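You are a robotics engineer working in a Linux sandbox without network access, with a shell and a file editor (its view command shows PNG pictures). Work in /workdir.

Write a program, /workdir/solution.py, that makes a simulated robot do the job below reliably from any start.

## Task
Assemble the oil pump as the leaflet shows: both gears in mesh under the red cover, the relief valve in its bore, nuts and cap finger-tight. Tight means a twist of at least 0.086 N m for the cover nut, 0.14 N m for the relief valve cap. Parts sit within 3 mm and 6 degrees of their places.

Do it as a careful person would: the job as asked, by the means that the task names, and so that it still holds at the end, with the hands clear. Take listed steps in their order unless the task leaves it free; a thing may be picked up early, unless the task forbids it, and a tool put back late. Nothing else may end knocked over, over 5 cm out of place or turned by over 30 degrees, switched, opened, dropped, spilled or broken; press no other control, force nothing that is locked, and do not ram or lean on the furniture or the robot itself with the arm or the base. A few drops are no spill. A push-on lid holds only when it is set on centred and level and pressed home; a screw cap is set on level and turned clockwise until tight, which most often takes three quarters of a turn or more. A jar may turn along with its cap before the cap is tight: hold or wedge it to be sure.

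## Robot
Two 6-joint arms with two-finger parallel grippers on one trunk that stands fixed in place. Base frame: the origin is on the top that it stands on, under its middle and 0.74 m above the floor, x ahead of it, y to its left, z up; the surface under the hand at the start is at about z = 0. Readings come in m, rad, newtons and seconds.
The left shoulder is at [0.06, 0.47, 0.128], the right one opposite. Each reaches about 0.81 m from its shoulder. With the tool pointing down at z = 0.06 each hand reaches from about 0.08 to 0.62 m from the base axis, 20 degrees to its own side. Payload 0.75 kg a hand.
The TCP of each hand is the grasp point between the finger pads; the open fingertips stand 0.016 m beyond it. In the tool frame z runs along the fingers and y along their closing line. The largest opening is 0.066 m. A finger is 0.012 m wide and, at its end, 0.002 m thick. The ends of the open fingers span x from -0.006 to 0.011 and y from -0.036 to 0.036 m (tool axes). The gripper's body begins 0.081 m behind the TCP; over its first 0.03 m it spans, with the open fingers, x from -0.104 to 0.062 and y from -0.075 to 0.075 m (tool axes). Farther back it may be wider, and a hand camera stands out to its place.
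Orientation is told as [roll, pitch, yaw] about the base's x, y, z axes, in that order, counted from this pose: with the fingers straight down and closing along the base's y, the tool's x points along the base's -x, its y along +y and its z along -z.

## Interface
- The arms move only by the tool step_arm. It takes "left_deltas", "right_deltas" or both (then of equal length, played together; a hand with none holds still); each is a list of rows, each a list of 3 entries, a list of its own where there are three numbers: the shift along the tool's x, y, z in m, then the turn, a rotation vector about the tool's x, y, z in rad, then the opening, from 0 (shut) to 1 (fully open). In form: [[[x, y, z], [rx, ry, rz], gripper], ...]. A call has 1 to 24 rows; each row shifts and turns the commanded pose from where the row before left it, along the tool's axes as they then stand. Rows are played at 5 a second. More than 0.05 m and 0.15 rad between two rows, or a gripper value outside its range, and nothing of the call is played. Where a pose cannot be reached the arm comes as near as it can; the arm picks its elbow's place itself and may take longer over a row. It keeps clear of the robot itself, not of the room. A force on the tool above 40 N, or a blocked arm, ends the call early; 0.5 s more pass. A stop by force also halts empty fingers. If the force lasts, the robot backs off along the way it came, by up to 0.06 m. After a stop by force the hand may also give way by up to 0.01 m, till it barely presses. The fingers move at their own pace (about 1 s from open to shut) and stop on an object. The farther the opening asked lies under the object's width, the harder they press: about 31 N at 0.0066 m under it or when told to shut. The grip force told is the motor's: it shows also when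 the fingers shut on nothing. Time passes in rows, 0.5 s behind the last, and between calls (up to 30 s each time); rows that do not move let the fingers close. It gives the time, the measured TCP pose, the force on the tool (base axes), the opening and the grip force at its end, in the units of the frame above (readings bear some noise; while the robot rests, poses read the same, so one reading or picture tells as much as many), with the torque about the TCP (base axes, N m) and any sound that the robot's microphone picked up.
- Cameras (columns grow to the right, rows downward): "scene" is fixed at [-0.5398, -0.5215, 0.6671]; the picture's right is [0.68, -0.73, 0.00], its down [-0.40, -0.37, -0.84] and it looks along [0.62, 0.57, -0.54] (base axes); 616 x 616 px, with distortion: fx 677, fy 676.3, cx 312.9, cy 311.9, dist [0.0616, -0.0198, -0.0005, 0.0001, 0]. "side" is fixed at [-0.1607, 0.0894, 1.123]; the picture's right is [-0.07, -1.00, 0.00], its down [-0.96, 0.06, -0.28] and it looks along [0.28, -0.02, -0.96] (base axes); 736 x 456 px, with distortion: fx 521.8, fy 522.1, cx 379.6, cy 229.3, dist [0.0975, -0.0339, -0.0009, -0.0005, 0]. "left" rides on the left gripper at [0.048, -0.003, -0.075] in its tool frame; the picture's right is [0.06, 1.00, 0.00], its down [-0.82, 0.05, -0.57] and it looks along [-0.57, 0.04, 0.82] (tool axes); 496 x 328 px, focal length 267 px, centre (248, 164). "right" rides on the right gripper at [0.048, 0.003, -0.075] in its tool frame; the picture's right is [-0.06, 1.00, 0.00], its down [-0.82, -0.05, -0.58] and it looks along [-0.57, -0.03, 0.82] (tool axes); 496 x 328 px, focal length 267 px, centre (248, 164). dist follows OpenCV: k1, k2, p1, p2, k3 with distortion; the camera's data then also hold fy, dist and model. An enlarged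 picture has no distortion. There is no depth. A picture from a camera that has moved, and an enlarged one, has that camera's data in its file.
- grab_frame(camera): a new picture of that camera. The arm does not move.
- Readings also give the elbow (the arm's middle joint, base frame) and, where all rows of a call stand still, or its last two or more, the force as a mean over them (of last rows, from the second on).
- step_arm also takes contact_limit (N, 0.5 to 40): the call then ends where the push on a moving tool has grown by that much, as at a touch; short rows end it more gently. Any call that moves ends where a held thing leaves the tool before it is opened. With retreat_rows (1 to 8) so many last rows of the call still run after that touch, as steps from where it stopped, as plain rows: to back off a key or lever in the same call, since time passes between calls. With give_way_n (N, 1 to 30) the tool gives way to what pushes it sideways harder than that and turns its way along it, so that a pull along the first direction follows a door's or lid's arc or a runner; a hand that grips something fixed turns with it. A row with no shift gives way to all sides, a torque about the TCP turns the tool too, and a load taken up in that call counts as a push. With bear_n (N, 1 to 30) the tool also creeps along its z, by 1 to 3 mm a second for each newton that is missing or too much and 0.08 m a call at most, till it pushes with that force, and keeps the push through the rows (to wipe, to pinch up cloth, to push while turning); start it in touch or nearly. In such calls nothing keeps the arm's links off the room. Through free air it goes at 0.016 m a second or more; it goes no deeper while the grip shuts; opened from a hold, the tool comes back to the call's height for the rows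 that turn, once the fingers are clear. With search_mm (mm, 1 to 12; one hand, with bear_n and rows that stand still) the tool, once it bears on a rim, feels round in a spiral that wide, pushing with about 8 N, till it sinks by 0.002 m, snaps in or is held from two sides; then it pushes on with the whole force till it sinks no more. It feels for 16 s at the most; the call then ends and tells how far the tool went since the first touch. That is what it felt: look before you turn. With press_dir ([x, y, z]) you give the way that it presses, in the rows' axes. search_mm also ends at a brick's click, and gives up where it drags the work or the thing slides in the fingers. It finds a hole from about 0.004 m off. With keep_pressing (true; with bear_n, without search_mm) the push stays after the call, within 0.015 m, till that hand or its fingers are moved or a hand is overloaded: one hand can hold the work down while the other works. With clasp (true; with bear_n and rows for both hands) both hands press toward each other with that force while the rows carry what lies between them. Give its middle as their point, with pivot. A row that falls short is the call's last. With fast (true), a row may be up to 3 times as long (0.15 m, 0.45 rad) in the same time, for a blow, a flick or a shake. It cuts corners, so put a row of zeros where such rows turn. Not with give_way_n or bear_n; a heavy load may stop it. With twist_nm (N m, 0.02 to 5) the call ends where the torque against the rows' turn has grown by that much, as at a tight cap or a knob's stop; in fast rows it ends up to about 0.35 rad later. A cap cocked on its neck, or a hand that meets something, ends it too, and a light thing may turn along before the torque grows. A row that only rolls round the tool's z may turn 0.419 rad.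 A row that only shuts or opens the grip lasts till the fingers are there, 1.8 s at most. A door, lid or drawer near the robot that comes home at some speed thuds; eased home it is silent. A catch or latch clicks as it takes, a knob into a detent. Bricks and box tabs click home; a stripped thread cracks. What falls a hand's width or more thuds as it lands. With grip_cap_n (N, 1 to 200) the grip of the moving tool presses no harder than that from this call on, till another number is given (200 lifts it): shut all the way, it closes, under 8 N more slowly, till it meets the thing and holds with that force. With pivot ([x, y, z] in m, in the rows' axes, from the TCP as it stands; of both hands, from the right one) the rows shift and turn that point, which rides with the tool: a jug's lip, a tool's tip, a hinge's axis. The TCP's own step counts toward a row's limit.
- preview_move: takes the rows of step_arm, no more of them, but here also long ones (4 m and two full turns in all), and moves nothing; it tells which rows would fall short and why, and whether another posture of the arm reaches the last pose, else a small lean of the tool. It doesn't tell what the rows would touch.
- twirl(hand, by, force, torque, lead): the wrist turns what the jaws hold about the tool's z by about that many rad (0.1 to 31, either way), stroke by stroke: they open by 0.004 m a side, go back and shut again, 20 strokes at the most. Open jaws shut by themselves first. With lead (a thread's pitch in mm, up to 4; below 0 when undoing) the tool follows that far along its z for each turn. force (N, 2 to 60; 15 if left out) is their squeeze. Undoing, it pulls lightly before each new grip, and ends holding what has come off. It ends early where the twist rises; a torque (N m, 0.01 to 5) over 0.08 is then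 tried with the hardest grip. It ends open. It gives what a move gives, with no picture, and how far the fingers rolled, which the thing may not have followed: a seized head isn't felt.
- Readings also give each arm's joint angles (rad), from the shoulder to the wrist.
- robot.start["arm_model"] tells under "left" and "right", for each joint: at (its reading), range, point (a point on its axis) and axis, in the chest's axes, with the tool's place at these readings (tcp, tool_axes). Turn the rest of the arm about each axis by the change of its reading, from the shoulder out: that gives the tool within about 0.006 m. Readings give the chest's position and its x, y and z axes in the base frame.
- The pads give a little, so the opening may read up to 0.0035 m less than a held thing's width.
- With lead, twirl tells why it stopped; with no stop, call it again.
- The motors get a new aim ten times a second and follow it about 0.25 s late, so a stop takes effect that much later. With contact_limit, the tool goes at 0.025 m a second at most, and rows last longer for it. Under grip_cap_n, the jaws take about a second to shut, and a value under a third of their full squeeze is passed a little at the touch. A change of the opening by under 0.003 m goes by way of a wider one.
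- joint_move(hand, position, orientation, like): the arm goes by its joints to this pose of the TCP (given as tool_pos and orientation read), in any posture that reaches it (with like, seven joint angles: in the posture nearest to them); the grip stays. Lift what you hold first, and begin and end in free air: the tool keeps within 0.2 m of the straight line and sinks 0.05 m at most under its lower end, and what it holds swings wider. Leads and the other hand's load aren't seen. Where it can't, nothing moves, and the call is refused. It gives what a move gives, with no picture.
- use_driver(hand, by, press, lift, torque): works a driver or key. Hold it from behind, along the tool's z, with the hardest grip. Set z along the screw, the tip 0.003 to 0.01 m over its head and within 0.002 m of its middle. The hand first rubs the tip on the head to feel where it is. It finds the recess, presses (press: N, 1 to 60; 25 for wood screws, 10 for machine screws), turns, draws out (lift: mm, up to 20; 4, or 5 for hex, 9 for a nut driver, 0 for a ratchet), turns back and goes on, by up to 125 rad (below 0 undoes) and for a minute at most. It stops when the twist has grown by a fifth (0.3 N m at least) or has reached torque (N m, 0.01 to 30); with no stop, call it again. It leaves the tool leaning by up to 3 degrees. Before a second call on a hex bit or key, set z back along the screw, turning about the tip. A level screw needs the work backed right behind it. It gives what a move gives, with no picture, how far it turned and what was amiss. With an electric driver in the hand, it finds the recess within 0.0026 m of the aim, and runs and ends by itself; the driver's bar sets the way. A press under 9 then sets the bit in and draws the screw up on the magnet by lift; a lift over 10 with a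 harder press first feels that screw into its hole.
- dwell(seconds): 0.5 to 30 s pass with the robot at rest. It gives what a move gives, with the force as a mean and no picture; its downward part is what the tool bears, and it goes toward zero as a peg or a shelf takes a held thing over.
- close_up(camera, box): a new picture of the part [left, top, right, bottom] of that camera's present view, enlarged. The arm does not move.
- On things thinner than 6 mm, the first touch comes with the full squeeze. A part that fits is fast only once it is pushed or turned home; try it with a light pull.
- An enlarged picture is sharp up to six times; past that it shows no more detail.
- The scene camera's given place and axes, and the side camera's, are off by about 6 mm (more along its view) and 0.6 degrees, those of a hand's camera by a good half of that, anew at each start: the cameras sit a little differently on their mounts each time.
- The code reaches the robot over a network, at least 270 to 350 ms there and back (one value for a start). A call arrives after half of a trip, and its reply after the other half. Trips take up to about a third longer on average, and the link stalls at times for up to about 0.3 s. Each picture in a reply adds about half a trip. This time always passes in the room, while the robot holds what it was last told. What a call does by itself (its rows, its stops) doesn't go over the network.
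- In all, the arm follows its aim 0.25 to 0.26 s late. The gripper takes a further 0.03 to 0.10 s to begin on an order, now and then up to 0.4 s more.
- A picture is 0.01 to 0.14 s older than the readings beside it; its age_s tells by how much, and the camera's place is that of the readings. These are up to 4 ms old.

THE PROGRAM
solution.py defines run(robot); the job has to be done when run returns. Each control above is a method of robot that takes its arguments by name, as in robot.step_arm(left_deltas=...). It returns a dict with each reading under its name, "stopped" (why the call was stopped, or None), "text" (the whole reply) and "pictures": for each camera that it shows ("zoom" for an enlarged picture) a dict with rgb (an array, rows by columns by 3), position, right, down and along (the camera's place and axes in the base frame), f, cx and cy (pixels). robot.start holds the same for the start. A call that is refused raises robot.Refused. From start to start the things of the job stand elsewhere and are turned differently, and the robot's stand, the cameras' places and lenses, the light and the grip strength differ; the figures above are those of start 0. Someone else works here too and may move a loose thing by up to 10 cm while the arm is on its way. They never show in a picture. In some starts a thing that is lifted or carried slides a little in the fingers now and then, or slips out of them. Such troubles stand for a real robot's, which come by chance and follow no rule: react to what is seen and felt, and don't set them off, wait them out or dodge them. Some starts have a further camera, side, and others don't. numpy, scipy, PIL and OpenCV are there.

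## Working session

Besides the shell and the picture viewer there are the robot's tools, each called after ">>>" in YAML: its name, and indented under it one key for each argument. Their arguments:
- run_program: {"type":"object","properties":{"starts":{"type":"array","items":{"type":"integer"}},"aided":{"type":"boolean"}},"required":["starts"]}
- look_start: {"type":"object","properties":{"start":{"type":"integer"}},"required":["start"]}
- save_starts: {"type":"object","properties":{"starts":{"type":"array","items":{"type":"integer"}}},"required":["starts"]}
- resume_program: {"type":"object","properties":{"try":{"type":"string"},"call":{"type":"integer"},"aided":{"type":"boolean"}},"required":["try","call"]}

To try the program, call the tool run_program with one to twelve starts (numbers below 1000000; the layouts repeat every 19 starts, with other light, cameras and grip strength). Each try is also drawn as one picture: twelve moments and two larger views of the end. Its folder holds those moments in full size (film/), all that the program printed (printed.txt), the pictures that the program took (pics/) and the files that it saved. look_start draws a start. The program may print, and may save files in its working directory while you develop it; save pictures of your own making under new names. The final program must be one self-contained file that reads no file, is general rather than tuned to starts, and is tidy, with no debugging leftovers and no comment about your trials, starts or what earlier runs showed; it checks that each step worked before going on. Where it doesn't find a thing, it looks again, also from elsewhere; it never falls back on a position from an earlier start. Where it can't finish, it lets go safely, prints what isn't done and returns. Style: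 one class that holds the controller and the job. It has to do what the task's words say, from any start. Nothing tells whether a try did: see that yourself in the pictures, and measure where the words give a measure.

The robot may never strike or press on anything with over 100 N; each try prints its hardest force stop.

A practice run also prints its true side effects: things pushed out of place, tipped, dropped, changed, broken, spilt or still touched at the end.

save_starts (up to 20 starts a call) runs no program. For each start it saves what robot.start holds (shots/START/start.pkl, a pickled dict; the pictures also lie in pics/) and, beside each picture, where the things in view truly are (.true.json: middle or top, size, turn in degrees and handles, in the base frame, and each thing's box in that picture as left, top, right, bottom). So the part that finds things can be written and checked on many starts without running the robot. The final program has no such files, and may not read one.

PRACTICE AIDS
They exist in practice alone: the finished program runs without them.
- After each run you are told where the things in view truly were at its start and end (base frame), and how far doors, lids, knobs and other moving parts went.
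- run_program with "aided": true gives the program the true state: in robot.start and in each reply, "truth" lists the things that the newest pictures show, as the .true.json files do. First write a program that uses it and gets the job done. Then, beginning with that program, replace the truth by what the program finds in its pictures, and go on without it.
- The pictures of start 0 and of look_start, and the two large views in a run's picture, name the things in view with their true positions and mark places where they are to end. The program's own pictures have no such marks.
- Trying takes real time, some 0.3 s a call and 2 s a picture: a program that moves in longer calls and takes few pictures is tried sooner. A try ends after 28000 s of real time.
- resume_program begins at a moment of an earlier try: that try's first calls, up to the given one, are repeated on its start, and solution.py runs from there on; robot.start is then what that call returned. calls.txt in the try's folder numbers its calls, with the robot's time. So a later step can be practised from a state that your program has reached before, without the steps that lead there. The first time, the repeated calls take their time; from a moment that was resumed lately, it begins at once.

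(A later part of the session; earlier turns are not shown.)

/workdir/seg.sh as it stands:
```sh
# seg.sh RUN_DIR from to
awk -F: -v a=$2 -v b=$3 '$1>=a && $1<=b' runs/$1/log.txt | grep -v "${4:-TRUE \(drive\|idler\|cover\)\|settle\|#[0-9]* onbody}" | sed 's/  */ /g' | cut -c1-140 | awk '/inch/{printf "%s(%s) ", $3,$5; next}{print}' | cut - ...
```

```bash
cd /workdir && sh seg.sh 028_start29 545 700 'settle\|lower\|hold change' 100
```

```text
547:1118/1494 #163 look_spring share 0.689 293 T [111.1 -64.71 9.25] yaw -96.7 tilt 99.0 lm None
547:1118/1494 SETBACK there is no room for the fingers round the spring
550:1124/1505 PLAN spring right 68.0 lean 96.0 direct False
552:1142/1512 travel right 4 [ 87.51 -61.93 73.61] [-2.23 0.85 1.2 0.34 -0.17 0.06]
553:1142/1513 #164 look_spring share 0.714 322 T [110.7 -61.67 11.26] yaw -89.0 tilt 103.5 lm None
556:1146/1515 #165 look_spring share 0.719 334 T [109.01 -62.5 14.13] yaw -89.7 tilt 110.2 lm None
556:1146/1515 SETBACK there is no room for the fingers round the spring
559:1152/1528 PLAN spring right 80.0 lean 120.0 direct False
561:1170/1535 travel right 4 [ 94.84 -62.58 82.19] [ 1.16 0.93 1.11 0.44 -0.11 -0.16]
562:1170/1536 #166 look_spring share 0.589 319 T [111.72 -62.47 13.83] yaw -91.8 tilt 109.5 lm None
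564:1172/1537 #167 look_spring share 0.651 318 T [111.96 -62.81 12.52] yaw -92.2 tilt 106.4 lm None
568:1180/1541 gap 10.8 force 33.1
569:1180/1542 TRUE spring [ 96. -63. -2.] -92.0 90
569:1180/1546 #168 held_spring share 0.718 238 T [110.23 -63.05 2.56] yaw -92.1 tilt 87.9 lm None
571:1185/1550 TRUE spring [100. -64. 23.] -91.0 90
571:1185/1550 #169 held_spring share 0.681 238 T [114.67 -64.11 27.67] yaw -91.9 tilt 88.4 lm None
571:1185/1584 PUT DOWN spring 90 [146. -60. 5.06]
573:1222/1607 travel right 4 [167.41 -59.72 34.71] [ 1.13 -0.39 2.11 -0.21 -0.1 -0.23]
574:1222/1607 TRUE spring [154. -59. 11.] 92.0 89
574:1222/1609 #170 held_spring share 0.675 240 T [144.41 -59.57 18.87] yaw 90.2 tilt 93.4 lm None
583:1237/1619 TRUE spring [155. -59. -3.] 91.0 90
583:1237/1619 #171 look_spring share 0.815 325 T [144.63 -59.2 5.32] yaw 91.1 tilt 90.6 lm None
583:1237/1626 PLAN spring right 74.0 lean 60.0 direct False
584:1248/1631 travel right 4 [198.14 -58.14 63.12] [ 2.22 -0.14 0.15 0.32 0.47 -0.31]
585:1248/1631 TRUE other leaflet (0.387, -0.086, 0.133) -89.0 0
585:1248/1631 #172 look_spring share 0.73 345 T [144.39 -59.2 4.99] yaw 90.9 tilt 86.2 lm None
589:1254/1635 #173 look_spring share 0.684 304 T [143.56 -59.9 5.45] yaw 91.6 tilt 90.8 lm None
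595:1264/1640 gap 10.8 force 32.8
596:1264/1640 TRUE spring [155. -59. -2.] 93.0 90
596:1264/1640 TRUE other leaflet (0.396, -0.086, 0.133) -90.0 0
596:1264/1642 #174 held_spring share 0.664 265 T [143.79 -60.31 5.16] yaw 91.6 tilt 92.9 lm None
598:1268/1645 TRUE spring [165. -60. 19.] 92.0 90
598:1268/1645 TRUE other leaflet (0.397, -0.086, 0.133) -90.0 0
598:1268/1646 #175 held_spring share 0.691 259 T [153.83 -61.27 24.47] yaw 90.8 tilt 92.7 lm None
598:1268/1646 PUT DOWN spring 0 [100. -60. 0.]
600:1278/1654 travel right 4 [115.67 -60.55 47.73] [-1.12 1.12 2.52 0.25 0.31 0.1 ]
601:1278/1655 TRUE spring [102. -62. 12.] -43.0 2
601:1278/1656 #176 held_spring share 0.591 274 T [101.64 -61.19 12.01] yaw -89.8 tilt 3.6 lm None
609:1292/1668 TRUE cover [160. 51. 48.] -82.0 0
609:1292/1668 TRUE spring [100. -59. 0.] -42.0 0
609:1292/1669 #177 look_spring share 0.659 340 T [ 99.75 -59.08 -0.3 ] yaw -72.7 tilt 0.0 lm 19
609:1292/1669 PLAN spring left 0.0 lean 0.0 direct True
611:1302/1674 travel right 4 [ 330. -470. 170.] [-6.1 1.65 -0.68 0.22 -0.4 -0.09]
613:1312/1678 travel left 4 [101.95 -61.11 87.3 ] [ 2.98 -0.34 -0.42 -0.16 -0.14 0.36]
614:1312/1679 TRUE idler [162. 34. 12.] 111.0 0
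614:1312/1679 TRUE nut [166. 3. 70.] 51.0 0
614:1312/1679 #178 look_spring share 0.779 353 T [103.35 -59.01 0.04] yaw -71.6 tilt 0.0 lm 19
616:1314/1680 #179 look_spring share 0.809 351 T [103.33 -58.79 0.12] yaw -71.1 tilt 0.0 lm 19
619:1319/1682 gap 10.9 force 33.0
620:1319/1683 TRUE spring [100. -60. 0.] -42.0 0
620:1319/1683 #180 held_spring share 0.782 243 T [103.68 -58.96 0.44] yaw -71.0 tilt 1.9 lm None
622:1322/1685 TRUE spring [100. -60. 25.] -42.0 0
622:1322/1685 #181 held_spring share 0.785 246 T [103.83 -59.42 25.89] yaw -70.8 tilt 2.4 lm None
623:1328/1690 travel left 4 [210.4 54.33 130.52] [ 1.16 0.91 1.48 -0.12 -0. 0.11]
624:1328/1690 TRUE spring [208. 55. 94.] 176.0 3
624:1328/1690 #182 held_spring share 0.78 241 T [213.56 54.99 95.66] yaw 172.3 tilt 0.1 lm None
625:1328/1691 #183 look_body share 0.84 587 T [164.64 50.89 0.02] yaw -83.8 tilt 0.0 lm 15
627:1331/1693 TRUE spring [210. 58. 73.] 175.0 3
627:1331/1693 #184 held_spring share 0.776 241 T [215.21 57.21 73.81] yaw 172.0 tilt 0.5 lm None
628:1331/1694 #185 look_body share 0.841 528 T [164.74 50.84 -0.11] yaw -83.8 tilt 0.0 lm 15
638:1347/1706 SHORT spring 0.522
642:1353/1709 TRUE spring [211. 56. 48.] 174.0 0
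642:1353/1710 #186 look_body share 0.812 613 T [164.6 51.03 -0.39] yaw -83.9 tilt 0.0 lm 15
643:1353/1710 on body [ 0.94 0.64 1.68 -2.52 -0.66 4.48] 0.717
643:1353/1710 #187 onbody_spring share 0.717 240 T [215.05 55.5 49.29] yaw 175.6 tilt 2.6 lm None
643:1353/1710 STATE DONE spring cpu 337.621
643:1353/1710 left [ 0.54 0.71 -1.51 0.04 0.34 0.22] [ 1.54 0.31 0.28 -2.67 -2.48 1.23 0. 0.03 -0.13 0.14 0.39 0. ] [-1.65 3.22 -2.3 3.43 5.
643:1353/1710 right [-1.49 2.64 -1.34 0.04 -0.08 -0.03] [-0.61 0.44 0.34 0.31 -0.12 -1.73 0. -0.01 -0.09 -0.21 -0.15 0. ] [-0.14 1.15 1.15 0
643:1353/1711 PLAN cap right 27.5 lean 15.0 direct True
645:1362/1714 travel left 4 [330. 470. 170.] [-0.45 0.24 1.45 0.13 -0.33 0.17]
646:1367/1716 travel right 4 [ 116.88 -333.89 93.86] [-0.82 0.79 -0.99 -0.56 -0.39 0.12]
647:1367/1717 #188 look_cap share 0.925 334 T [ 110. -349.37 -0.55] yaw 6.7 tilt 0.0 lm 8
649:1370/1719 #189 look_cap share 0.863 336 T [ 110.1 -349.46 -0.25] yaw 6.7 tilt 0.0 lm 8
652:1376/1721 gap 26.2 force 32.9
653:1376/1722 TRUE cap [ 111. -350. 0.] 127.0 0
653:1376/1722 #190 held_cap share 0.829 304 T [ 110.44 -349.55 -0.83] yaw 7.2 tilt 1.5 lm None
655:1378/1724 TRUE cap [ 113. -347. 25.] 127.0 0
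655:1378/1724 #191 held_cap share 0.87 299 T [ 113.81 -346.89 23.78] yaw 6.3 tilt 1.0 lm None
657:1384/1726 INDUCED cap 87.444 [ 158.06 -230.06 91.55] 0.0
657:1384/1726 SETBACK induced drop
660:1390/1729 SEARCH cap
661:1390/1729 TRUE cap [ 113. -180. -7.] 29.0 90
662:1390/1731 #192 found_cap share 0.863 461 T [ 106.85 -164.89 13.55] yaw 28.7 tilt 90.1 lm None
662:1390/1731 found by right [0.43 0.86 0.96 2.69]
662:1390/1734 PLAN cap right 78.0 lean 36.0 direct False
665:1404/1738 travel right 4 [ 142.45 -229.74 62.67] [ 1.81 0.63 4.61 1.48 0.02 -0.24]
666:1404/1739 #193 look_cap share 0.849 476 T [ 106.14 -166.52 13.76] yaw 28.6 tilt 90.5 lm None
669:1409/1742 #194 look_cap share 0.92 350 T [ 107.4 -168.38 13.62] yaw 27.1 tilt 90.1 lm None
675:1419/1746 gap 30.1 force 32.9
676:1419/1746 TRUE cap [ 112. -179. -7.] 28.0 90
676:1419/1746 #195 held_cap share 0.867 301 T [ 105.2 -165.3 13.25] yaw 27.0 tilt 90.2 lm None
678:1422/1749 TRUE cap [ 118. -191. 10.] 27.0 90
678:1422/1749 #196 held_cap share 0.85 301 T [ 110.3 -176.57 29.72] yaw 27.2 tilt 89.7 lm None
678:1422/1749 PUT DOWN cap 0 [100. -60. 0.]
680:1432/1756 travel right 4 [105.12 -63. 47.74] [-1.49 0.85 0.58 0.01 0.25 0.19]
681:1432/1757 TRUE cap [ 98. -60. 15.] -176.0 1
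681:1432/1757 #197 held_cap share 0.914 304 T [100.74 -60.66 14.46] yaw -116.8 tilt 0.4 lm None
690:1446/1765 TRUE cap [ 97. -59. 0.] -179.0 0
690:1446/1765 #198 look_cap share 0.908 422 T [100.12 -58.54 -0.36] yaw -120.5 tilt 0.0 lm 20
690:1446/1766 PLAN cap left 0.0 lean 0.0 direct True
```

```bash
cd /workdir && sh seg.sh 028_start44 335 380 'XXX' 50; echo; sh seg.sh 028_start47 225 250 'XXX' 40
```

```text
335:642/949 #105 found_nut share 0.636 253 T [ 140.48 -177.66 9.71] yaw -34.4 tilt 106.0 lm None
335:642/949 found by right [0.38 0.64 0.84 2.23]
335:642/957 PLAN nut right 107.0 lean 84.0 direct False
337:662/964 travel right 4 [ 151.32 -210.77 72.03] [-0.59 -0.34 -0.41 -0.05 0.16 -0.12]
338:662/966 #106 lost_nut share 0.487 236 T [ 140.68 -179.12 11.9 ] yaw -32.9 tilt 109.0 lm None
338:662/966 SEARCH nut
340:662/970 #107 found_nut share 0.63 243 T [ 139.09 -182.03 11.68] yaw 33.1 tilt 173.2 lm None
340:662/971 found by right [0.35 0.63 0.61 1.94]
340:662/971 SETBACK the nut was not where it had been
340:662/983 PLAN nut right 137.0 lean 144.0 direct False
343:683/991 travel right 4 [ 112.84 -193.74 69.24] [-0.29 -0.3 0.19 -0.09 -0.21 0.3 ]
344:683/993 #108 look_nut share 0.653 225 T [ 137.88 -182.06 11.15] yaw 13.0 tilt 177.8 lm None
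347:690/1000 settle 3 [ 1.34 0.04 0.36 0.18 -0.3 -0.09]
348:690/1000 TRUE body [ 145.5 -110.8 0. ] 91.0 0
348:690/1000 TRUE drive [ 146. -128. 12.] -13.0 0
348:690/1000 TRUE idler [145. -94. 12.] 106.0 0
348:690/1000 TRUE cover [ 146. -111. 48.] 92.0 0
348:690/1000 TRUE nut [144. -62. 70.] 121.0 0
348:690/1000 TRUE nut [ 135. -181. -3.] 124.0 44
348:690/1002 #109 look_nut share 0.626 230 T [ 137.79 -181.62 11.16] yaw -6.7 tilt 177.9 lm None
348:690/1002 SETBACK there is no room for the fingers round the nut
351:696/1014 PLAN nut right 137.0 lean 144.0 direct False
353:710/1021 travel right 4 [ 157.65 -209.12 65.16] [ 0.63 -0.72 0.6 0.08 0.44 -0.6 ]
354:710/1022 TRUE body [ 147.48 -109.4 0. ] 93.0 0
354:710/1022 TRUE drive [ 148. -126. 12.] -12.0 0
354:710/1022 TRUE idler [146. -92. 12.] 107.0 0
354:710/1022 TRUE cover [ 147. -109. 48.] 93.0 0
354:710/1022 TRUE nut [145. -60. 70.] 122.0 0
354:710/1022 TRUE nut [ 135. -180. -2.] 123.0 40
354:710/1022 #110 look_nut share 0.738 210 T [ 138.48 -180.97 11.58] yaw -17.2 tilt 173.4 lm None
355:715/1024 settle 1 [-0.08 -0.12 0.52 -0.12 0.25 -0.13]
356:715/1025 #111 look_nut share 0.709 230 T [ 138.47 -181.29 11.66] yaw -16.8 tilt 173.1 lm None
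359:722/1033 settle 3 [-0.57 0.27 -0.34 -0.11 0.09 -0.02]
360:724/1035 gap 13.1 force 33.0
363:730/1039 SETBACK the fingers did not close well on the nut
363:730/1049 PLAN nut right 131.0 lean 132.0 direct False
365:745/1056 travel right 5 [ 101.07 -189.11 64.08] [-1.63 0.43 0.63 0.27 -0.09 0.52]
366:745/1057 TRUE body [ 145.49 -102.6 0. ] 92.0 0
366:745/1057 TRUE drive [ 146. -120. 12.] -13.0 0
366:745/1057 TRUE idler [144. -85. 12.] 106.0 0
366:745/1057 TRUE cover [ 145. -103. 48.] 92.0 0
366:745/1057 TRUE nut [144. -54. 70.] 122.0 0
366:745/1057 TRUE nut [ 133. -175. 0.] 118.0 0
366:745/1057 #112 look_nut share 0.795 205 T [ 131.04 -178.75 17.85] yaw -24.9 tilt 171.5 lm None
367:749/1058 settle 1 [ 0.21 0.26 0.22 -0.16 0.02 0.14]
368:749/1059 #113 look_nut share 0.815 200 T [ 132.2 -179.42 12.49] yaw -7.2 tilt 162.7 lm None
369:753/1061 SETBACK the right arm was stopped: stopped in row 13 (right hand): the force on the tool passed its limit at 49 N (the readings
372:759/1076 PLAN nut right 131.0 lean 132.0 direct False
375:772/1083 travel right 4 [ 85.91 -184.6 58.94] [ 0.62 1.43 0.86 0.5 -0.3 0.45]
376:772/1085 #114 lost_nut share 0.431 202 T [ 133.94 -177.53 4.29] yaw -9.2 tilt 165.2 lm None

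226:481/792 travel left 4 [149.15 274.48 86.16] [ 0.87 -0.37 -0.85 0.09 -0.12 -0.38]
227:481/793 #81 look_cover share 0.863 540 T [146.03 259.35 0.1 ] yaw 88.0 tilt 0.0 lm 14
228:484/794 settle 1 [-0.2 -0.88 -0.37 0.04 0.09 0.27]
229:484/796 #82 look_cover share 0.849 449 T [145.97 259.21 -0.03] yaw 88.1 tilt 0.0 lm 14
230:486/797 settle 1 [ 0.16 0.12 -0.46 0.03 0.08 0.06]
231:488/798 gap 21.0 force 33.1
232:488/799 hold change [ 0.15 0.26 0.1 -0.08 -0.12 0.09] gap 21.0
232:488/799 #83 held_cover share 0.784 421 T [145.98 259.52 -0.13] yaw 88.0 tilt 0.1 lm None
233:490/800 SETBACK the cover has left the fingers
236:496/802 SEARCH cover
237:496/802 TRUE cover [144. 261. 0.] 90.0 0
238:496/806 #84 found_cover share 0.811 546 T [144.41 261.34 -0.03] yaw 89.5 tilt 0.0 lm 15
238:496/806 found by left [0.49 0.81 0.86 2.64]
238:496/809 PLAN cover left 0.0 lean 0.0 direct False
239:503/812 travel left 4 [144.4 260.34 86.37] [ 0.86 -0.57 0.61 -0.19 -0.07 0.08]
240:503/813 #85 look_cover share 0.955 448 T [144.13 260.73 0.19] yaw 89.6 tilt 0.0 lm 15
241:506/814 settle 1 [ 0.25 0.11 0.17 -0.17 -0.16 0.33]
242:506/816 #86 look_cover share 0.962 453 T [144.08 260.82 0.06] yaw 89.6 tilt 0.0 lm 15
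243:508/816 SETBACK the left arm was stopped: stopped in row 4 (left hand): the force on the tool passed its limit at 55 N (the readings are
243:508/826 PLAN cover left 25.0 lean 0.0 direct False
245:517/830 travel left 4 [147.2 278.31 86.45] [ 0.98 0.09 0.3 0.3 0. -0.04]
246:517/831 #87 look_cover share 0.889 623 T [143.87 261.2 0.33] yaw 89.7 tilt 0.0 lm 15
247:520/832 settle 1 [-0.36 -0.19 -0.33 0.16 0.18 0.53]
248:520/834 #88 look_cover share 0.855 581 T [143.8 261.26 -0.05] yaw 89.7 tilt 0.0 lm 15
249:522/834 settle 1 [ 0.32 0.01 0.02 -0.22 -0.13 0.02]
250:524/835 gap 21.0 force 33.2
```

```bash
cd /workdir && sh seg.sh 028_start46 130 270 'settle\|hold change\|lower' 100
```

```text
134:341/888 travel right 4 [ 107.75 -199.18 230. ] [ 0.34 1.25 1.82 0.41 -0.03 -0.07]
135:341/890 #45 look_cover share 0.887 636 T [ 203.57 -273.03 0.24] yaw 35.2 tilt 0.0 lm 0
136:341/891 #46 look_plunger share 0.808 317 T [ 25.77 -103.76 0.21] yaw 1.2 tilt 0.0 lm 9
158:392/1004 travel right 4 [ 217.73 -244.73 230. ] [-0.69 0.67 -5.48 -0.99 0.87 0.33]
159:392/1005 #47 look_body share 0.816 1090 T [132.15 -0.34 0.07] yaw -176.0 tilt 0.0 lm 12
160:392/1007 #48 look_cover share 0.912 475 T [ 201.43 -272.57 0.13] yaw 34.9 tilt 0.0 lm 0
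161:392/1008 #49 look_plunger share 0.935 340 T [ 24.8 -103.2 0.21] yaw 1.2 tilt 0.0 lm 9
165:392/1018 #50 look_plunger share 0.924 341 T [ 23.23 -104.03 0.21] yaw 1.2 tilt 0.0 lm 9
168:392/1026 #51 found_idler share 0.663 623 T [ 11.35 -328.85 19.24] yaw -131.7 tilt 87.9 lm None
168:392/1026 found by side [0.26 0.66 0.82 2. ]
168:392/1026 SETBACK the idler was not where it had been
168:392/1028 PLAN idler right 56.0 lean 72.0 direct False
170:417/1034 travel right 4 [ -19.1 -274.63 93.49] [-1.19 -0.43 0.75 0.08 -0.02 -0.08]
171:417/1037 #52 look_idler share 0.654 668 T [ 10.3 -329.72 20.07] yaw -130.8 tilt 90.6 lm None
173:420/1041 #53 look_idler share 0.594 515 T [ 10.24 -329.41 20.47] yaw -130.9 tilt 91.2 lm None
175:425/1043 gap 12.3 force 33.0
176:425/1049 #54 held_idler share 0.55 278 T [ 10.35 -329.42 20.23] yaw -130.7 tilt 90.7 lm None
178:431/1053 TRUE drive [ -13. -300. 17.] 49.0 90
178:431/1063 #55 held_idler share 0.588 279 T [ 10.95 -323.34 43.1 ] yaw -130.8 tilt 91.3 lm None
178:431/1065 PUT DOWN idler 44 [ 228.86 -144.66 3.67]
180:442/1072 INDUCED idler 79.077 [ 15.52 -239.69 94.66] 0.0
180:442/1072 SETBACK induced drop
183:448/1075 SEARCH idler
184:448/1076 TRUE drive [ -45. -262. -18.] 33.0 111
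184:448/1076 TRUE other leaflet (-0.183, -0.048, 0.133) 96.0 0
208:502/1189 travel right 4 [ 217.73 -244.73 230. ] [ 0.46 0.21 -1.34 -0.1 0. -0.16]
209:502/1190 #56 look_cover share 0.908 553 T [ 200.44 -273.73 0.12] yaw 35.2 tilt 0.0 lm 0
214:502/1210 #57 found_idler share 0.582 713 T [ -55.92 -263.25 8.93] yaw 86.1 tilt 56.6 lm None
214:502/1210 found by side [0.24 0.58 0.85 1.9 ]
214:502/1211 PLAN idler right 0.0 lean 0.0 direct True
215:516/1215 travel right 4 [ 26.15 -266.63 76.75] [-0.91 0.42 -0.5 0.17 0.51 -0.57]
216:516/1216 #58 look_idler share 0.737 460 T [ -60.71 -261.24 12.87] yaw 82.8 tilt 67.4 lm None
218:520/1219 #59 look_idler share 0.802 243 T [ -53.24 -260.84 12.9 ] yaw 81.0 tilt 67.6 lm None
218:520/1219 SETBACK there is no room for the fingers round the idler
221:526/1223 PLAN idler right 27.5 lean 15.0 direct True
222:529/1224 travel right 4 [ 30.14 -274.02 77.26] [ 0.83 0.27 0.61 0.08 -0.02 -0.06]
223:529/1226 #60 look_idler share 0.761 394 T [ -61.37 -259.97 13.39] yaw 80.8 tilt 68.9 lm None
225:532/1228 #61 look_idler share 0.864 450 T [ -61.31 -259.61 13.38] yaw 80.8 tilt 69.0 lm None
227:536/1230 gap 12.1 force 33.1
228:536/1230 TRUE drive [ -46. -261. -18.] 33.0 111
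228:536/1230 #62 held_idler share 0.835 345 T [ -62.36 -259.38 12.83] yaw 81.1 tilt 68.9 lm None
230:539/1232 TRUE drive [ -34. -265. -1.] 32.0 112
230:539/1232 #63 held_idler share 0.827 364 T [ -51.56 -263.01 29.93] yaw 81.2 tilt 68.4 lm None
232:549/1239 travel right 4 [118.19 -1.96 114.65] [-0.77 2.05 2.51 0.39 -0.32 -0.2 ]
233:549/1240 TRUE drive [114. -4. 38.] -162.0 178
233:549/1252 #64 held_idler share 0.741 375 T [112.01 -5.22 58.13] yaw -89.8 tilt 2.2 lm None
234:549/1255 TRUE drive [114. -5. 36.] -162.0 177
234:549/1255 #65 look_body share 0.87 670 T [130.64 -0.71 0.85] yaw -176.1 tilt 0.0 lm 12
236:556/1257 TRUE drive [115. -3. 19.] -159.0 179
236:556/1257 #66 held_idler share 0.794 369 T [113.14 -3.29 38.01] yaw -87.5 tilt 0.6 lm None
237:556/1259 #67 look_body share 0.834 704 T [130.26 -1.77 -0.16] yaw -176.0 tilt 0.0 lm 12
245:569/1268 SHORT idler 17.474
247:570/1270 TRUE drive [114. -2. 21.] -159.0 179
247:570/1270 #68 held_idler share 0.791 374 T [112.4 -3.21 39.33] yaw -87.2 tilt 0.4 lm None
248:570/1271 #69 look_body share 0.837 700 T [129.97 -2.04 -0.59] yaw -176.0 tilt 0.0 lm 13
255:582/1280 SHORT idler 17.927
257:583/1282 TRUE drive [115. -1. 20.] -160.0 180
257:583/1282 #70 held_idler share 0.772 373 T [112.75 -1.78 38.17] yaw -88.0 tilt 0.5 lm None
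258:583/1283 #71 look_body share 0.851 707 T [129.67 -1.7 -0.47] yaw -176.0 tilt 0.0 lm 14
264:593/1292 SHORT idler 17.77
266:594/1293 TRUE drive [114. -3. 21.] -159.0 179
266:594/1294 #72 held_idler share 0.763 372 T [111.26 -3.29 40.17] yaw -87.7 tilt 0.3 lm None
267:594/1295 TRUE drive [114. -2. 22.] -159.0 179
267:594/1295 #73 look_body share 0.838 677 T [129.59 -1.9 -0.45] yaw -176.0 tilt 0.0 lm 15
267:594/1295 SETBACK the idler did not go in
268:601/1302 travel right 4 [114.24 -7.36 115. ] [-0.98 1.39 0.94 0.45 -0.06 0.17]
269:601/1302 TRUE drive [115. -4. 40.] 129.0 179
269:601/1302 #74 held_idler share 0.784 371 T [113.06 -4.94 59.53] yaw -159.2 tilt 0.4 lm None
270:601/1303 TRUE drive [115. -5. 40.] 129.0 179
270:601/1303 #75 look_body share 0.771 853 T [129.87 -1.4 -0.11] yaw -176.2 tilt 0.0 lm 15
```

```bash
cd /workdir && sh seg.sh 028_start46 1 130 'settle\|hold change\|lower\|look_\(nut\|cap\|spring\|plunger\|cover\|body\)\|found by\|found_\(nut\|cap\|spring\|plunger\|cover\|body\)\|TRUE \(nut\|cap\|spring\|plunger\|cover\|body\)' 60
```

```text
1:0/1 TRUE drive [ 31. -327. -10.] -179.0 46
1:0/1 TRUE idler [ 161. -123. 0.] -94.0 0
1:0/2 LEAFLET side 0.864 [-179.42 -48.52 -0.75] 96.119
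1:0/2 fingers 0.985
3:7/4 travel left 4 [330. 470. 170.] [ 0.36 1.43 1.22 -0.12 -0.29 0.18]
3:7/4 fingers 0.989
5:13/7 travel right 4 [ 330. -470. 170.] [ 0.17 -0.55 0.28 -0.16 -0. 0.07]
8:13/12 #2 found_gear rack share 0.693 456 T [ 51.81 -236.35 0.02] yaw 90.1 tilt 0.0 lm 1
9:13/15 #3 found_valve rack share 0.89 290 T [ 52.84 179.38 0.02] yaw 88.9 tilt 0.0 lm 2
14:13/66 #8 found_drive share 0.803 768 T [ 32.56 -349.39 4.4 ] yaw -178.5 tilt 46.0 lm None
15:13/94 #9 found_idler share 0.81 651 T [ 162.02 -121.25 0.01] yaw 13.6 tilt 0.0 lm 7
21:57/175 travel left 4 [125.99 95.77 230. ] [ 0.69 -1.62 -0.78 -0.17 -0.14 0.17]
22:57/176 TRUE other leaflet (-0.182, -0.049, 0.133) 97.0 0
23:57/180 #13 look_idler share 0.771 694 T [ 161.67 -121.09 -0.03] yaw 13.9 tilt 0.0 lm 7
26:63/185 travel left 4 [125.99 95.77 230. ] [-0.67 0.6 0.51 -0.02 0.09 0.01]
27:63/188 #16 look_idler share 0.753 652 T [ 162.4 -120.61 -0.13] yaw 13.8 tilt 0.0 lm 7
32:72/196 travel left 4 [280. 400. 170.] [-0.7 0.07 0.43 -0.23 -0.22 0.37]
33:72/197 WALL left False 0.806
34:78/200 travel left 4 [330. 470. 170.] [-0.91 -0.36 0.85 -0.02 0.03 0.03]
35:83/203 travel right 4 [ 277.96 -158.72 230. ] [0.34 1.17 1.22 0.44 0. 0.23]
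37:83/208 #22 look_idler share 0.759 609 T [ 161.21 -123.45 0.05] yaw 13.6 tilt 0.0 lm 7
39:90/213 travel right 4 [ 107.75 -199.18 230. ] [-0.68 -0.87 -0.55 -0.05 0.01 -0.07]
41:90/218 #25 look_idler share 0.873 583 T [ 158.68 -125.38 -0.09] yaw 13.4 tilt 0.0 lm 7
43:98/222 travel right 4 [ 280. -400. 170.] [-0.46 -1.21 1.79 0.04 0.01 -0.22]
44:98/224 WALL right True 0.255
45:104/227 travel right 4 [ 330. -470. 170.] [ 0.34 -0.22 0.72 -0.19 -0.16 0.32]
46:104/229 LEAFLET side 0.0 [-192.18 -49.65 -0.08] 97.132
47:104/232 LEAFLET scene 0.974 [-189.55 -63.03 3.64] 97.168
47:104/237 PLAN drive right 0.0 lean 0.0 direct True
49:116/243 travel right 4 [ 29.51 -265.24 99.81] [ 0.23 -0.68 -0.24 -0.29 -0.13 0.06]
50:116/245 #27 look_drive share 0.814 544 T [ 28.68 -353.99 4.67] yaw -178.6 tilt 46.5 lm None
53:120/249 #28 look_drive share 0.84 580 T [ 28.85 -353.9 4.62] yaw -178.5 tilt 46.4 lm None
56:125/252 gap 12.1 force 32.9
57:125/253 TRUE drive [ 30. -327. -11.] -179.0 46
57:125/253 #29 held_drive share 0.733 420 T [ 28.7 -353.17 4.89] yaw -178.8 tilt 46.5 lm None
59:127/256 TRUE drive [ 30. -318. 9.] -179.0 46
59:127/256 #30 held_drive share 0.795 493 T [ 28.24 -343.97 24.16] yaw -179.3 tilt 46.7 lm None
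61:133/259 INDUCED drive 85.734 [ 29.02 -293.74 179.5 ] 0.0
61:133/259 SETBACK induced drop
64:138/262 SEARCH drive
65:138/263 TRUE drive [ -13. -306. -6.] 49.0 90
77:138/441 #31 found_drive share 0.587 578 T [ 164.93 -127.64 -0.01] yaw 49.7 tilt 0.0 lm 10
77:138/448 PLAN drive right 0.0 lean 0.0 direct True
79:191/453 travel right 4 [ 163.36 -125.08 129.89] [ 0.45 1.04 -0.49 0.33 -0.12 -0.17]
80:191/457 #32 look_drive share 0.618 610 T [ 159.26 -125.53 0.03] yaw 49.4 tilt 0.3 lm None
82:194/464 #33 look_drive share 0.597 575 T [ 159.78 -124.69 0.1 ] yaw 49.3 tilt 0.0 lm 11
86:202/469 gap 12.2 force 32.9
87:202/471 TRUE idler [ 162. -123. 0.] -94.0 1
87:202/509 #34 held_drive share 0.604 470 T [ 160.12 -125.12 0.52] yaw 50.5 tilt 1.2 lm None
89:214/517 TRUE idler [ 161. -125. 22.] -94.0 1
89:214/563 #35 held_drive share 0.677 502 T [ 159.27 -127.53 22.45] yaw 50.5 tilt 1.4 lm None
90:229/573 travel right 4 [143.98 0.84 114.07] [ 0.02 0.84 1.25 0.42 -0.08 0.15]
91:229/574 TRUE idler [149. 0. 59.] -66.0 0
91:229/626 #36 held_drive share 0.647 498 T [147.17 -1.92 59.55] yaw 79.1 tilt 0.4 lm None
92:229/633 TRUE idler [148. 2. 60.] -66.0 1
94:244/637 TRUE idler [152. -2. 36.] -66.0 1
94:244/688 #38 held_drive share 0.61 498 T [150.55 -2.29 37.49] yaw 78.9 tilt 0.3 lm None
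95:244/697 TRUE idler [152. -3. 34.] -66.0 1
97:259/700 TRUE idler [150. 2. 39.] -66.0 1
97:259/735 #40 held_drive share 0.655 498 T [148.86 1.96 39.06] yaw 79.2 tilt 0.6 lm None
```

```bash
cd /workdir && cat src/e_find.py && sed -n 150,282p src/b_shapes.py
```

```text
# ------------------------------------------------------------- finding things

def sheet(x, up):
    """A point of the leaflet's face, by its x and its share of the way up."""
    return np.array([x, -96 + 139 * up, 265 * up])


def leaflet_shape():
    s = Shape('white', 1, 2 * np.pi, 4)
    for up in (0, 0.32, 0.61, 1):
        s.line(sheet(-210, up), sheet(210, up))
    for x, top in ((-210, 1), (0, 0.9), (210, 1)):
        s.line(sheet(x, 0), sheet(x, top))
    return s


LEAFLET = leaflet_shape()
LEAFLET_POINTS = np.array([point for x in np.linspace(-210, 210, 29) for up in np.linspace(0, 1, 21)
                           for point in (sheet(x, up), (x, 192 * up - 96, 0))])
WHOLE_VIEW = None
BENCH_CELLS = np.mgrid[-60:450:10, -540:541:10, 0:1].reshape(3, -1).T.astype(float)


def colour_masks(view):
    """Sort the pixels by how they differ from the green bench around them."""
    r, g, b = cv2.split(np.log(cv2.GaussianBlur(view.rgb.astype(np.float32), (0, 0), 1.0) + 6))
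    tones = np.dstack([r - g, b - g, g])
    u, v = view.project(BENCH_CELLS[view.open_to(BENCH_CELLS)]).astype(int).T
    samples = tones[v, u] if len(u) > 20 else tones[::8, ::8].reshape(-1, 3)
    tones -= np.median(samples[samples[:, 0] <= np.percentile(samples[:, 0], 40)], axis=0)
    green = cv2.erode(np.float32((tones[..., 0] < 0.15) & (tones[..., 1] < 0.2)), None, iterations=2)
    window = (int(60 * view.scale(view.on_plane(view.size / 2, 0))) + 9,) * 2
    tones -= cv2.blur(tones * green[..., None], window) / (cv2.blur(green, window)[..., None] + 0.01)
    red, blue, light = cv2.split(tones)
    masks = {'red': (red > 0.65) & (red + 1.2 * blue > 0.4),
             'brass': (red > 0.3) & (blue < -0.15) & (red + 1.2 * blue <= 0.4),
             'blue': blue > 0.25,
             'white': (red > 0.15) & (light > 0.15) & (red < 0.65),
             'thing': (red + 0.1 * np.abs(light) > 0.13) | (blue > 0.2)}
    masks['grey'] = masks['thing'] & ~(masks['red'] | masks['brass'] | masks['blue'])
    return masks


def find_leaflet(view):
    """Match the leaflet, by its white rim and its three red drawings."""
    masks = colour_masks(view)
    white, red = (cv2.blur(masks[name].astype(np.float32), (5, 5)) for name in ('white', 'red'))
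    probes = [(red, x, up, 4) for x, up in ((150, 0.78), (-100, 0.19), (100, 0.13))]
    for rim, weight in ((-10, 1), (14, -1)):
        probes += [(white, x, up, weight) for x in (-180, -30, 30, 180) for up in (-rim / 300, 1 + rim / 300)]
        probes += [(white, side * (210 + rim), up, weight) for side in (1, -1) for up in (0.1, 0.28, 0.45, 0.75)]
    cells = np.mgrid[-800:900:8, -900:900:8].transpose(1, 2, 0).astype(float)
    maps = [weight * cv2.remap(mask, view.project(np.insert(cells, 2, 265 * up, 2)).astype(np.float32),
                               None, cv2.INTER_LINEAR) for mask, _, up, weight in probes]
    tries = []
    for yaw in np.arange(0, 360, 3) * DEG:
        offsets = (apply(upright(0, 0, 0, yaw), [sheet(*probe[1:3]) for probe in probes]) / 8).round().astype(int)
        total = sum(m[35 + i:i - 35, 35 + j:j - 35] for m, (i, j, _) in zip(maps, offsets))
        i, j = np.unravel_index(total.argmax(), total.shape)
        tries.append((total.max(), upright(*cells[i + 35, j + 35], 0, yaw)))
    score, T = max(tries, key=lambda t: t[0])
    match = refine(LEAFLET, T, [view], [20, 20, 8, 0.01, 0.01, 0.1], (16, 10, 6, 4))
    match.score = score  #DBG
    return match if score > 10 else Match(T)


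def blots(view, mask):
    """The patches of a mask that nothing known explains: their middles and sizes in pixels."""
    mask = cv2.morphologyEx(np.uint8(mask), cv2.MORPH_OPEN, np.ones((3, 3), np.uint8))
    pixels = np.argwhere(mask[::2, ::2])[:, ::-1] * 2
    points = view.on_plane(pixels, -0.5)
    keep = ((points > BENCH_CELLS.min(0) - 20) & (points < BENCH_CELLS.max(0) + 20)).all(1)
    keep[keep] = view.open_to(points[keep])
    left = np.zeros_like(mask[::2, ::2])
    left[tuple(pixels[keep].T[::-1] // 2)] = 1
    _, _, stats, middles = cv2.connectedComponentsWithStats(cv2.erode(left, np.ones((2, 2), np.uint8)))
    found = []
    for (*_, width, height, count), pixel in zip(stats[1:], 2 * middles[1:] - 1):
        area = 4 * (count + width + height)
        if area > 40 * view.scale(view.on_plane(pixel, 10)) ** 2 and count > 0.22 * width * height:
            found.append((pixel, area))
    return sorted(found, key=lambda blot: -blot[1])


def overlap(view, masks, shape, T):
    """How well a shape at T covers pixels of its colour, with none round it, and how many."""
    corners = view.project(apply(T, shape.edges[::5, :3]))
    step = int(np.ptp(corners, axis=0).max() / 40) + 1
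    left, top = np.maximum(corners.min(0) - 7 * step, 0).astype(int)
    right, bottom = np.minimum(corners.max(0) + 7 * step, view.size).astype(int)
    if right <= left or bottom <= top:
        return 0.0, 0.0
    v, u = np.mgrid[top:bottom:step, left:right:step]
    eye = view.T[:3, 3]
    points = eye + view.rays(np.c_[u.ravel(), v.ravel()]) * np.linalg.norm(apply(T, EZ * shape.height / 2) - eye)
    seen = view.open_to(points).reshape(u.shape)
    inside = shape.hides(apply(inv(T), 2 * points - eye), apply(inv(T), eye)).reshape(u.shape)
    away = cv2.distanceTransform(np.uint8(~inside), cv2.DIST_L2, 3)
    rim, filled = seen & (away > 1.5) & (away < 6), (masks['thing'][v, u] * 1.0 + masks[shape.colour][v, u]) / 2
    if (seen & inside).sum() <= 0.6 * inside.sum() or not rim.any():
        return 0.0, 0.0
    return filled[seen & inside].mean() - filled[rim].mean(), filled[seen & inside].sum() * step ** 2


def recognise(view, ray, parts):
    """The part that best explains the thing along a ray, and its match; None if none does."""
    masks, pixel = colour_masks(view), view.project(view.T[:3, 3] + 100 * ray)
    best = -np.inf, None, None
    for part, tilt in [(part, tilt) for part in parts for tilt in RESTS.get(part.kind, [0])]:
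        shape, tries = part.shape, []
        period = 2 * np.pi if tilt % 180 else shape.period
        for yaw in np.arange(0, period + 0.01, min(4 / shape.reach, 0.17)):
            T = part.resting(tilt, yaw)
            height = part.middle(T)[2]
            guess = upright(*view.on_plane(pixel, height)[:2]) @ T
            score, shift = view.slide(shape, guess, 6 + shape.reach / 2, 0.4 + shape.reach / 60)
            tries.append((score, upright(*view.on_plane(pixel + shift, height)[:2]) @ T))
        for score, T in sorted(tries, key=lambda t: -t[0])[:2]:
            match = locate(view, shape, T, 3, 1.3 if tilt else 0) if score > 0.17 else Match(T)
            if match.share > 0.57 and abs(tilt_of(match.T) - tilt * DEG) < 0.25:
                fill, area = overlap(view, masks, shape, match.T)
                merit = 2 * score + match.share + fill
                rank = merit + np.log(match.share * match.count * (area + 1) ** 2) - tilt / 600
                match.parts = score, match.share, fill, merit  #DBG
                if merit > 1.8 and score > 0.2 and rank > best[0]:
                    best = rank, part, match
    return best[1:]


def open_beyond(view, arm):
    """Whether the bright room shows beyond the bench's end beside an arm, rather than a dim wall."""
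    def brightness(near, far, rank):
        points = np.array([arm.base + x * EX + y * arm.outward
                           for x in range(120, 200, 5) for y in range(near, far, 5)])
        u, v = view.project(points[view.open_to(points)]).astype(int).T
        return np.log(np.percentile(np.r_[view.rgb[v, u, 0], 0], rank) + 6.0)

    view.contrast = brightness(200, 330, 90) - brightness(-30, 60, 60)  #DBG
    return brightness(200, 330, 90) - brightness(-30, 60, 60) > 0.5


    tooth = np.vstack([tooth, tooth[::-1] * (1, -1)])
    teeth = np.stack([tooth @ rot(EZ * k * np.pi / 5)[:2, :2].T for k in range(10)])
    s.fill(teeth.reshape(-1, 2), TEETH_Z0, TEETH_Z1)
    for z in (TEETH_Z0, TEETH_Z1):
        s.loop(teeth.reshape(-1, 2), z)
    for x, y in ring(20, corners=10):
        s.rod(0.5, TEETH_Z0, TEETH_Z1, x, y)
    s.spacing = 0.5
    s.fill(ring(6.5), 1, 49)
    s.rod(6.5, 1, TEETH_Z0)
    s.rod(6.5, TEETH_Z1, 49)
    for z in (1, TEETH_Z1, 49):
        s.loop(ring(6.5), z)
    if drive:
        s.fill(hexagon(11), 0, 70)
        s.loop(hexagon(10.9), 69.5)
        s.uprights(hexagon(11), 51, 69)
    else:
        s.fill(ring(5.5), 0, 50)
        s.loop(ring(5.5), 50)
    return s


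def cover_shape():
    s = Shape('red', 59, 2 * np.pi, 1.4)
    s.fill(HOUSING, 0, COVER_Z)
    s.loop(HOUSING, 0)
    s.loop(HOUSING, COVER_Z)
    s.spacing = 0.8
    for radius, x in ((4.7, STUD_X), (4.7, -STUD_X), (7, -POCKET_X)):
        s.bore(ring(radius, x), 0)
        s.loop(ring(radius, x), COVER_Z)
    for x in (STUD_X, -STUD_X):
        s.rod(9, 0, COVER_Z, x)
    s.rod(11, COVER_Z, 24, POCKET_X)
    for radius, z in ((11, COVER_Z), (11, 24), (9, 26)):
        s.fill(ring(radius, POCKET_X), 0, z)
        s.loop(ring(radius, POCKET_X), z)
    return s


def nut_shape():
    s = Shape('brass', 10, np.pi / 3, 0.5)
    s.fill(ring(9.5), 0, 2)
    s.fill(hexagon(14), 0, 11)
    s.bore(ring(4.5), 0)
    s.loop(ring(9.4), 0.4)
    s.loop(ring(9.5), 1.7)
    s.loop(hexagon(13.9), 2.1)
    s.loop(hexagon(13.9), 10.85)
    s.loop(ring(4.5), 11)
    s.uprights(hexagon(14), 2, 11)
    return s


def plunger_shape():
    s = Shape('grey', 7.5, 0, 0.5)
    for radius, z in ((6.8, 1.2), (6.8, 13.6), (3.2, 14), (3.2, 34.7), (2.25, 36)):
        s.fill(ring(radius), 1, z)
        s.loop(ring(radius), z)
    s.rod(6.8, 1, 13.3)
    s.rod(3.2, 14, 35)
    return s


def spring_shape():
    s = Shape('blue', 6.5, 0, 0.4)
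    s.fill(ring(5.6), 0.8, 27.2)
    s.bore(ring(4.8), 0)
    s.height = 28
    for side in (0.8, -0.8):
        s.loop(ring(5.2), 27.2, side)
    s.loop(ring(5.2), 0.8, 0.8)
    s.rod(5.9, 1, 27)
    return s


def cap_shape():
    s = Shape('grey', 16, np.pi / 3, 0.7)
    s.fill(hexagon(27), 0, 22)
    s.loop(hexagon(27), 0)
    s.loop(ring(11.3), 0)
    s.loop(hexagon(27), 22)
    s.uprights(hexagon(27), 0, 22)
    s.rod(11.7, 22, 31)
    for radius, z in ((11.7, 31), (8.5, 34)):
        s.fill(ring(radius), 0, z)
        s.loop(ring(radius), z)
    return s


def rack_shape(length, width, height, hole_x):
    s = Shape('brass', length / 2 + 3, np.pi, 1.5)
    outline = ring(1, corners=8)[1::2] * (length, width) / np.sqrt(2)
    s.fill(outline, 0, height)
    s.uprights(outline, 0, height)
    s.loop(outline, 0)
    for loop in (outline, ring(7.3, hole_x), ring(7.3, -hole_x)):
        s.loop(loop, height)
    return s


SHAPES = {'body': body_shape(), 'drive': gear_shape(True), 'idler': gear_shape(False),
          'cover': cover_shape(), 'nut': nut_shape(), 'plunger': plunger_shape(),
          'spring': spring_shape(), 'cap': cap_shape(),
          'gear rack': rack_shape(125, 46, 26, 34.5), 'valve rack': rack_shape(85, 29, 15, 25)}
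# The tilts, in degrees, at which each kind can rest on the bench.
RESTS = {'drive': (0, 44, 90, 112), 'idler': (0, 44, 90), 'plunger': (0, 90), 'spring': (0, 90),
         'nut': (0, 105, 180), 'cap': (0, 90, 180)}


class Part:
    """A thing on the bench and what is known of it."""

    def __init__(self, kind):
        self.kind, self.shape = kind, copy.copy(SHAPES[kind])
        points = self.shape.edges[:, :3]
        self.cloud = points[np.unique((points / 3).round(), axis=0, return_index=True)[1]]
        self.box = np.c_[points.min(0), points.max(0)]
        self.solid = Solid(corners_of(self.box))
        self.T = None         # its pose, while that is known
        self.landmark = None  # its index in the calibration, while it stands on the bench
        self.seat = None      # its pose in the body's frame, once it is in

    def middle(self, T):
        return apply(T, self.box.mean(1))

    def resting(self, tilt, yaw):
        """Its pose at rest on the bench, with its middle over the origin."""
        T = upright(0, 0, 0, yaw) @ pose(rotation=rot(EX * tilt * DEG))
        return pose(-np.r_[self.middle(T)[:2], apply(T, self.cloud)[:, 2].min() * bool(tilt)]) @ T
```

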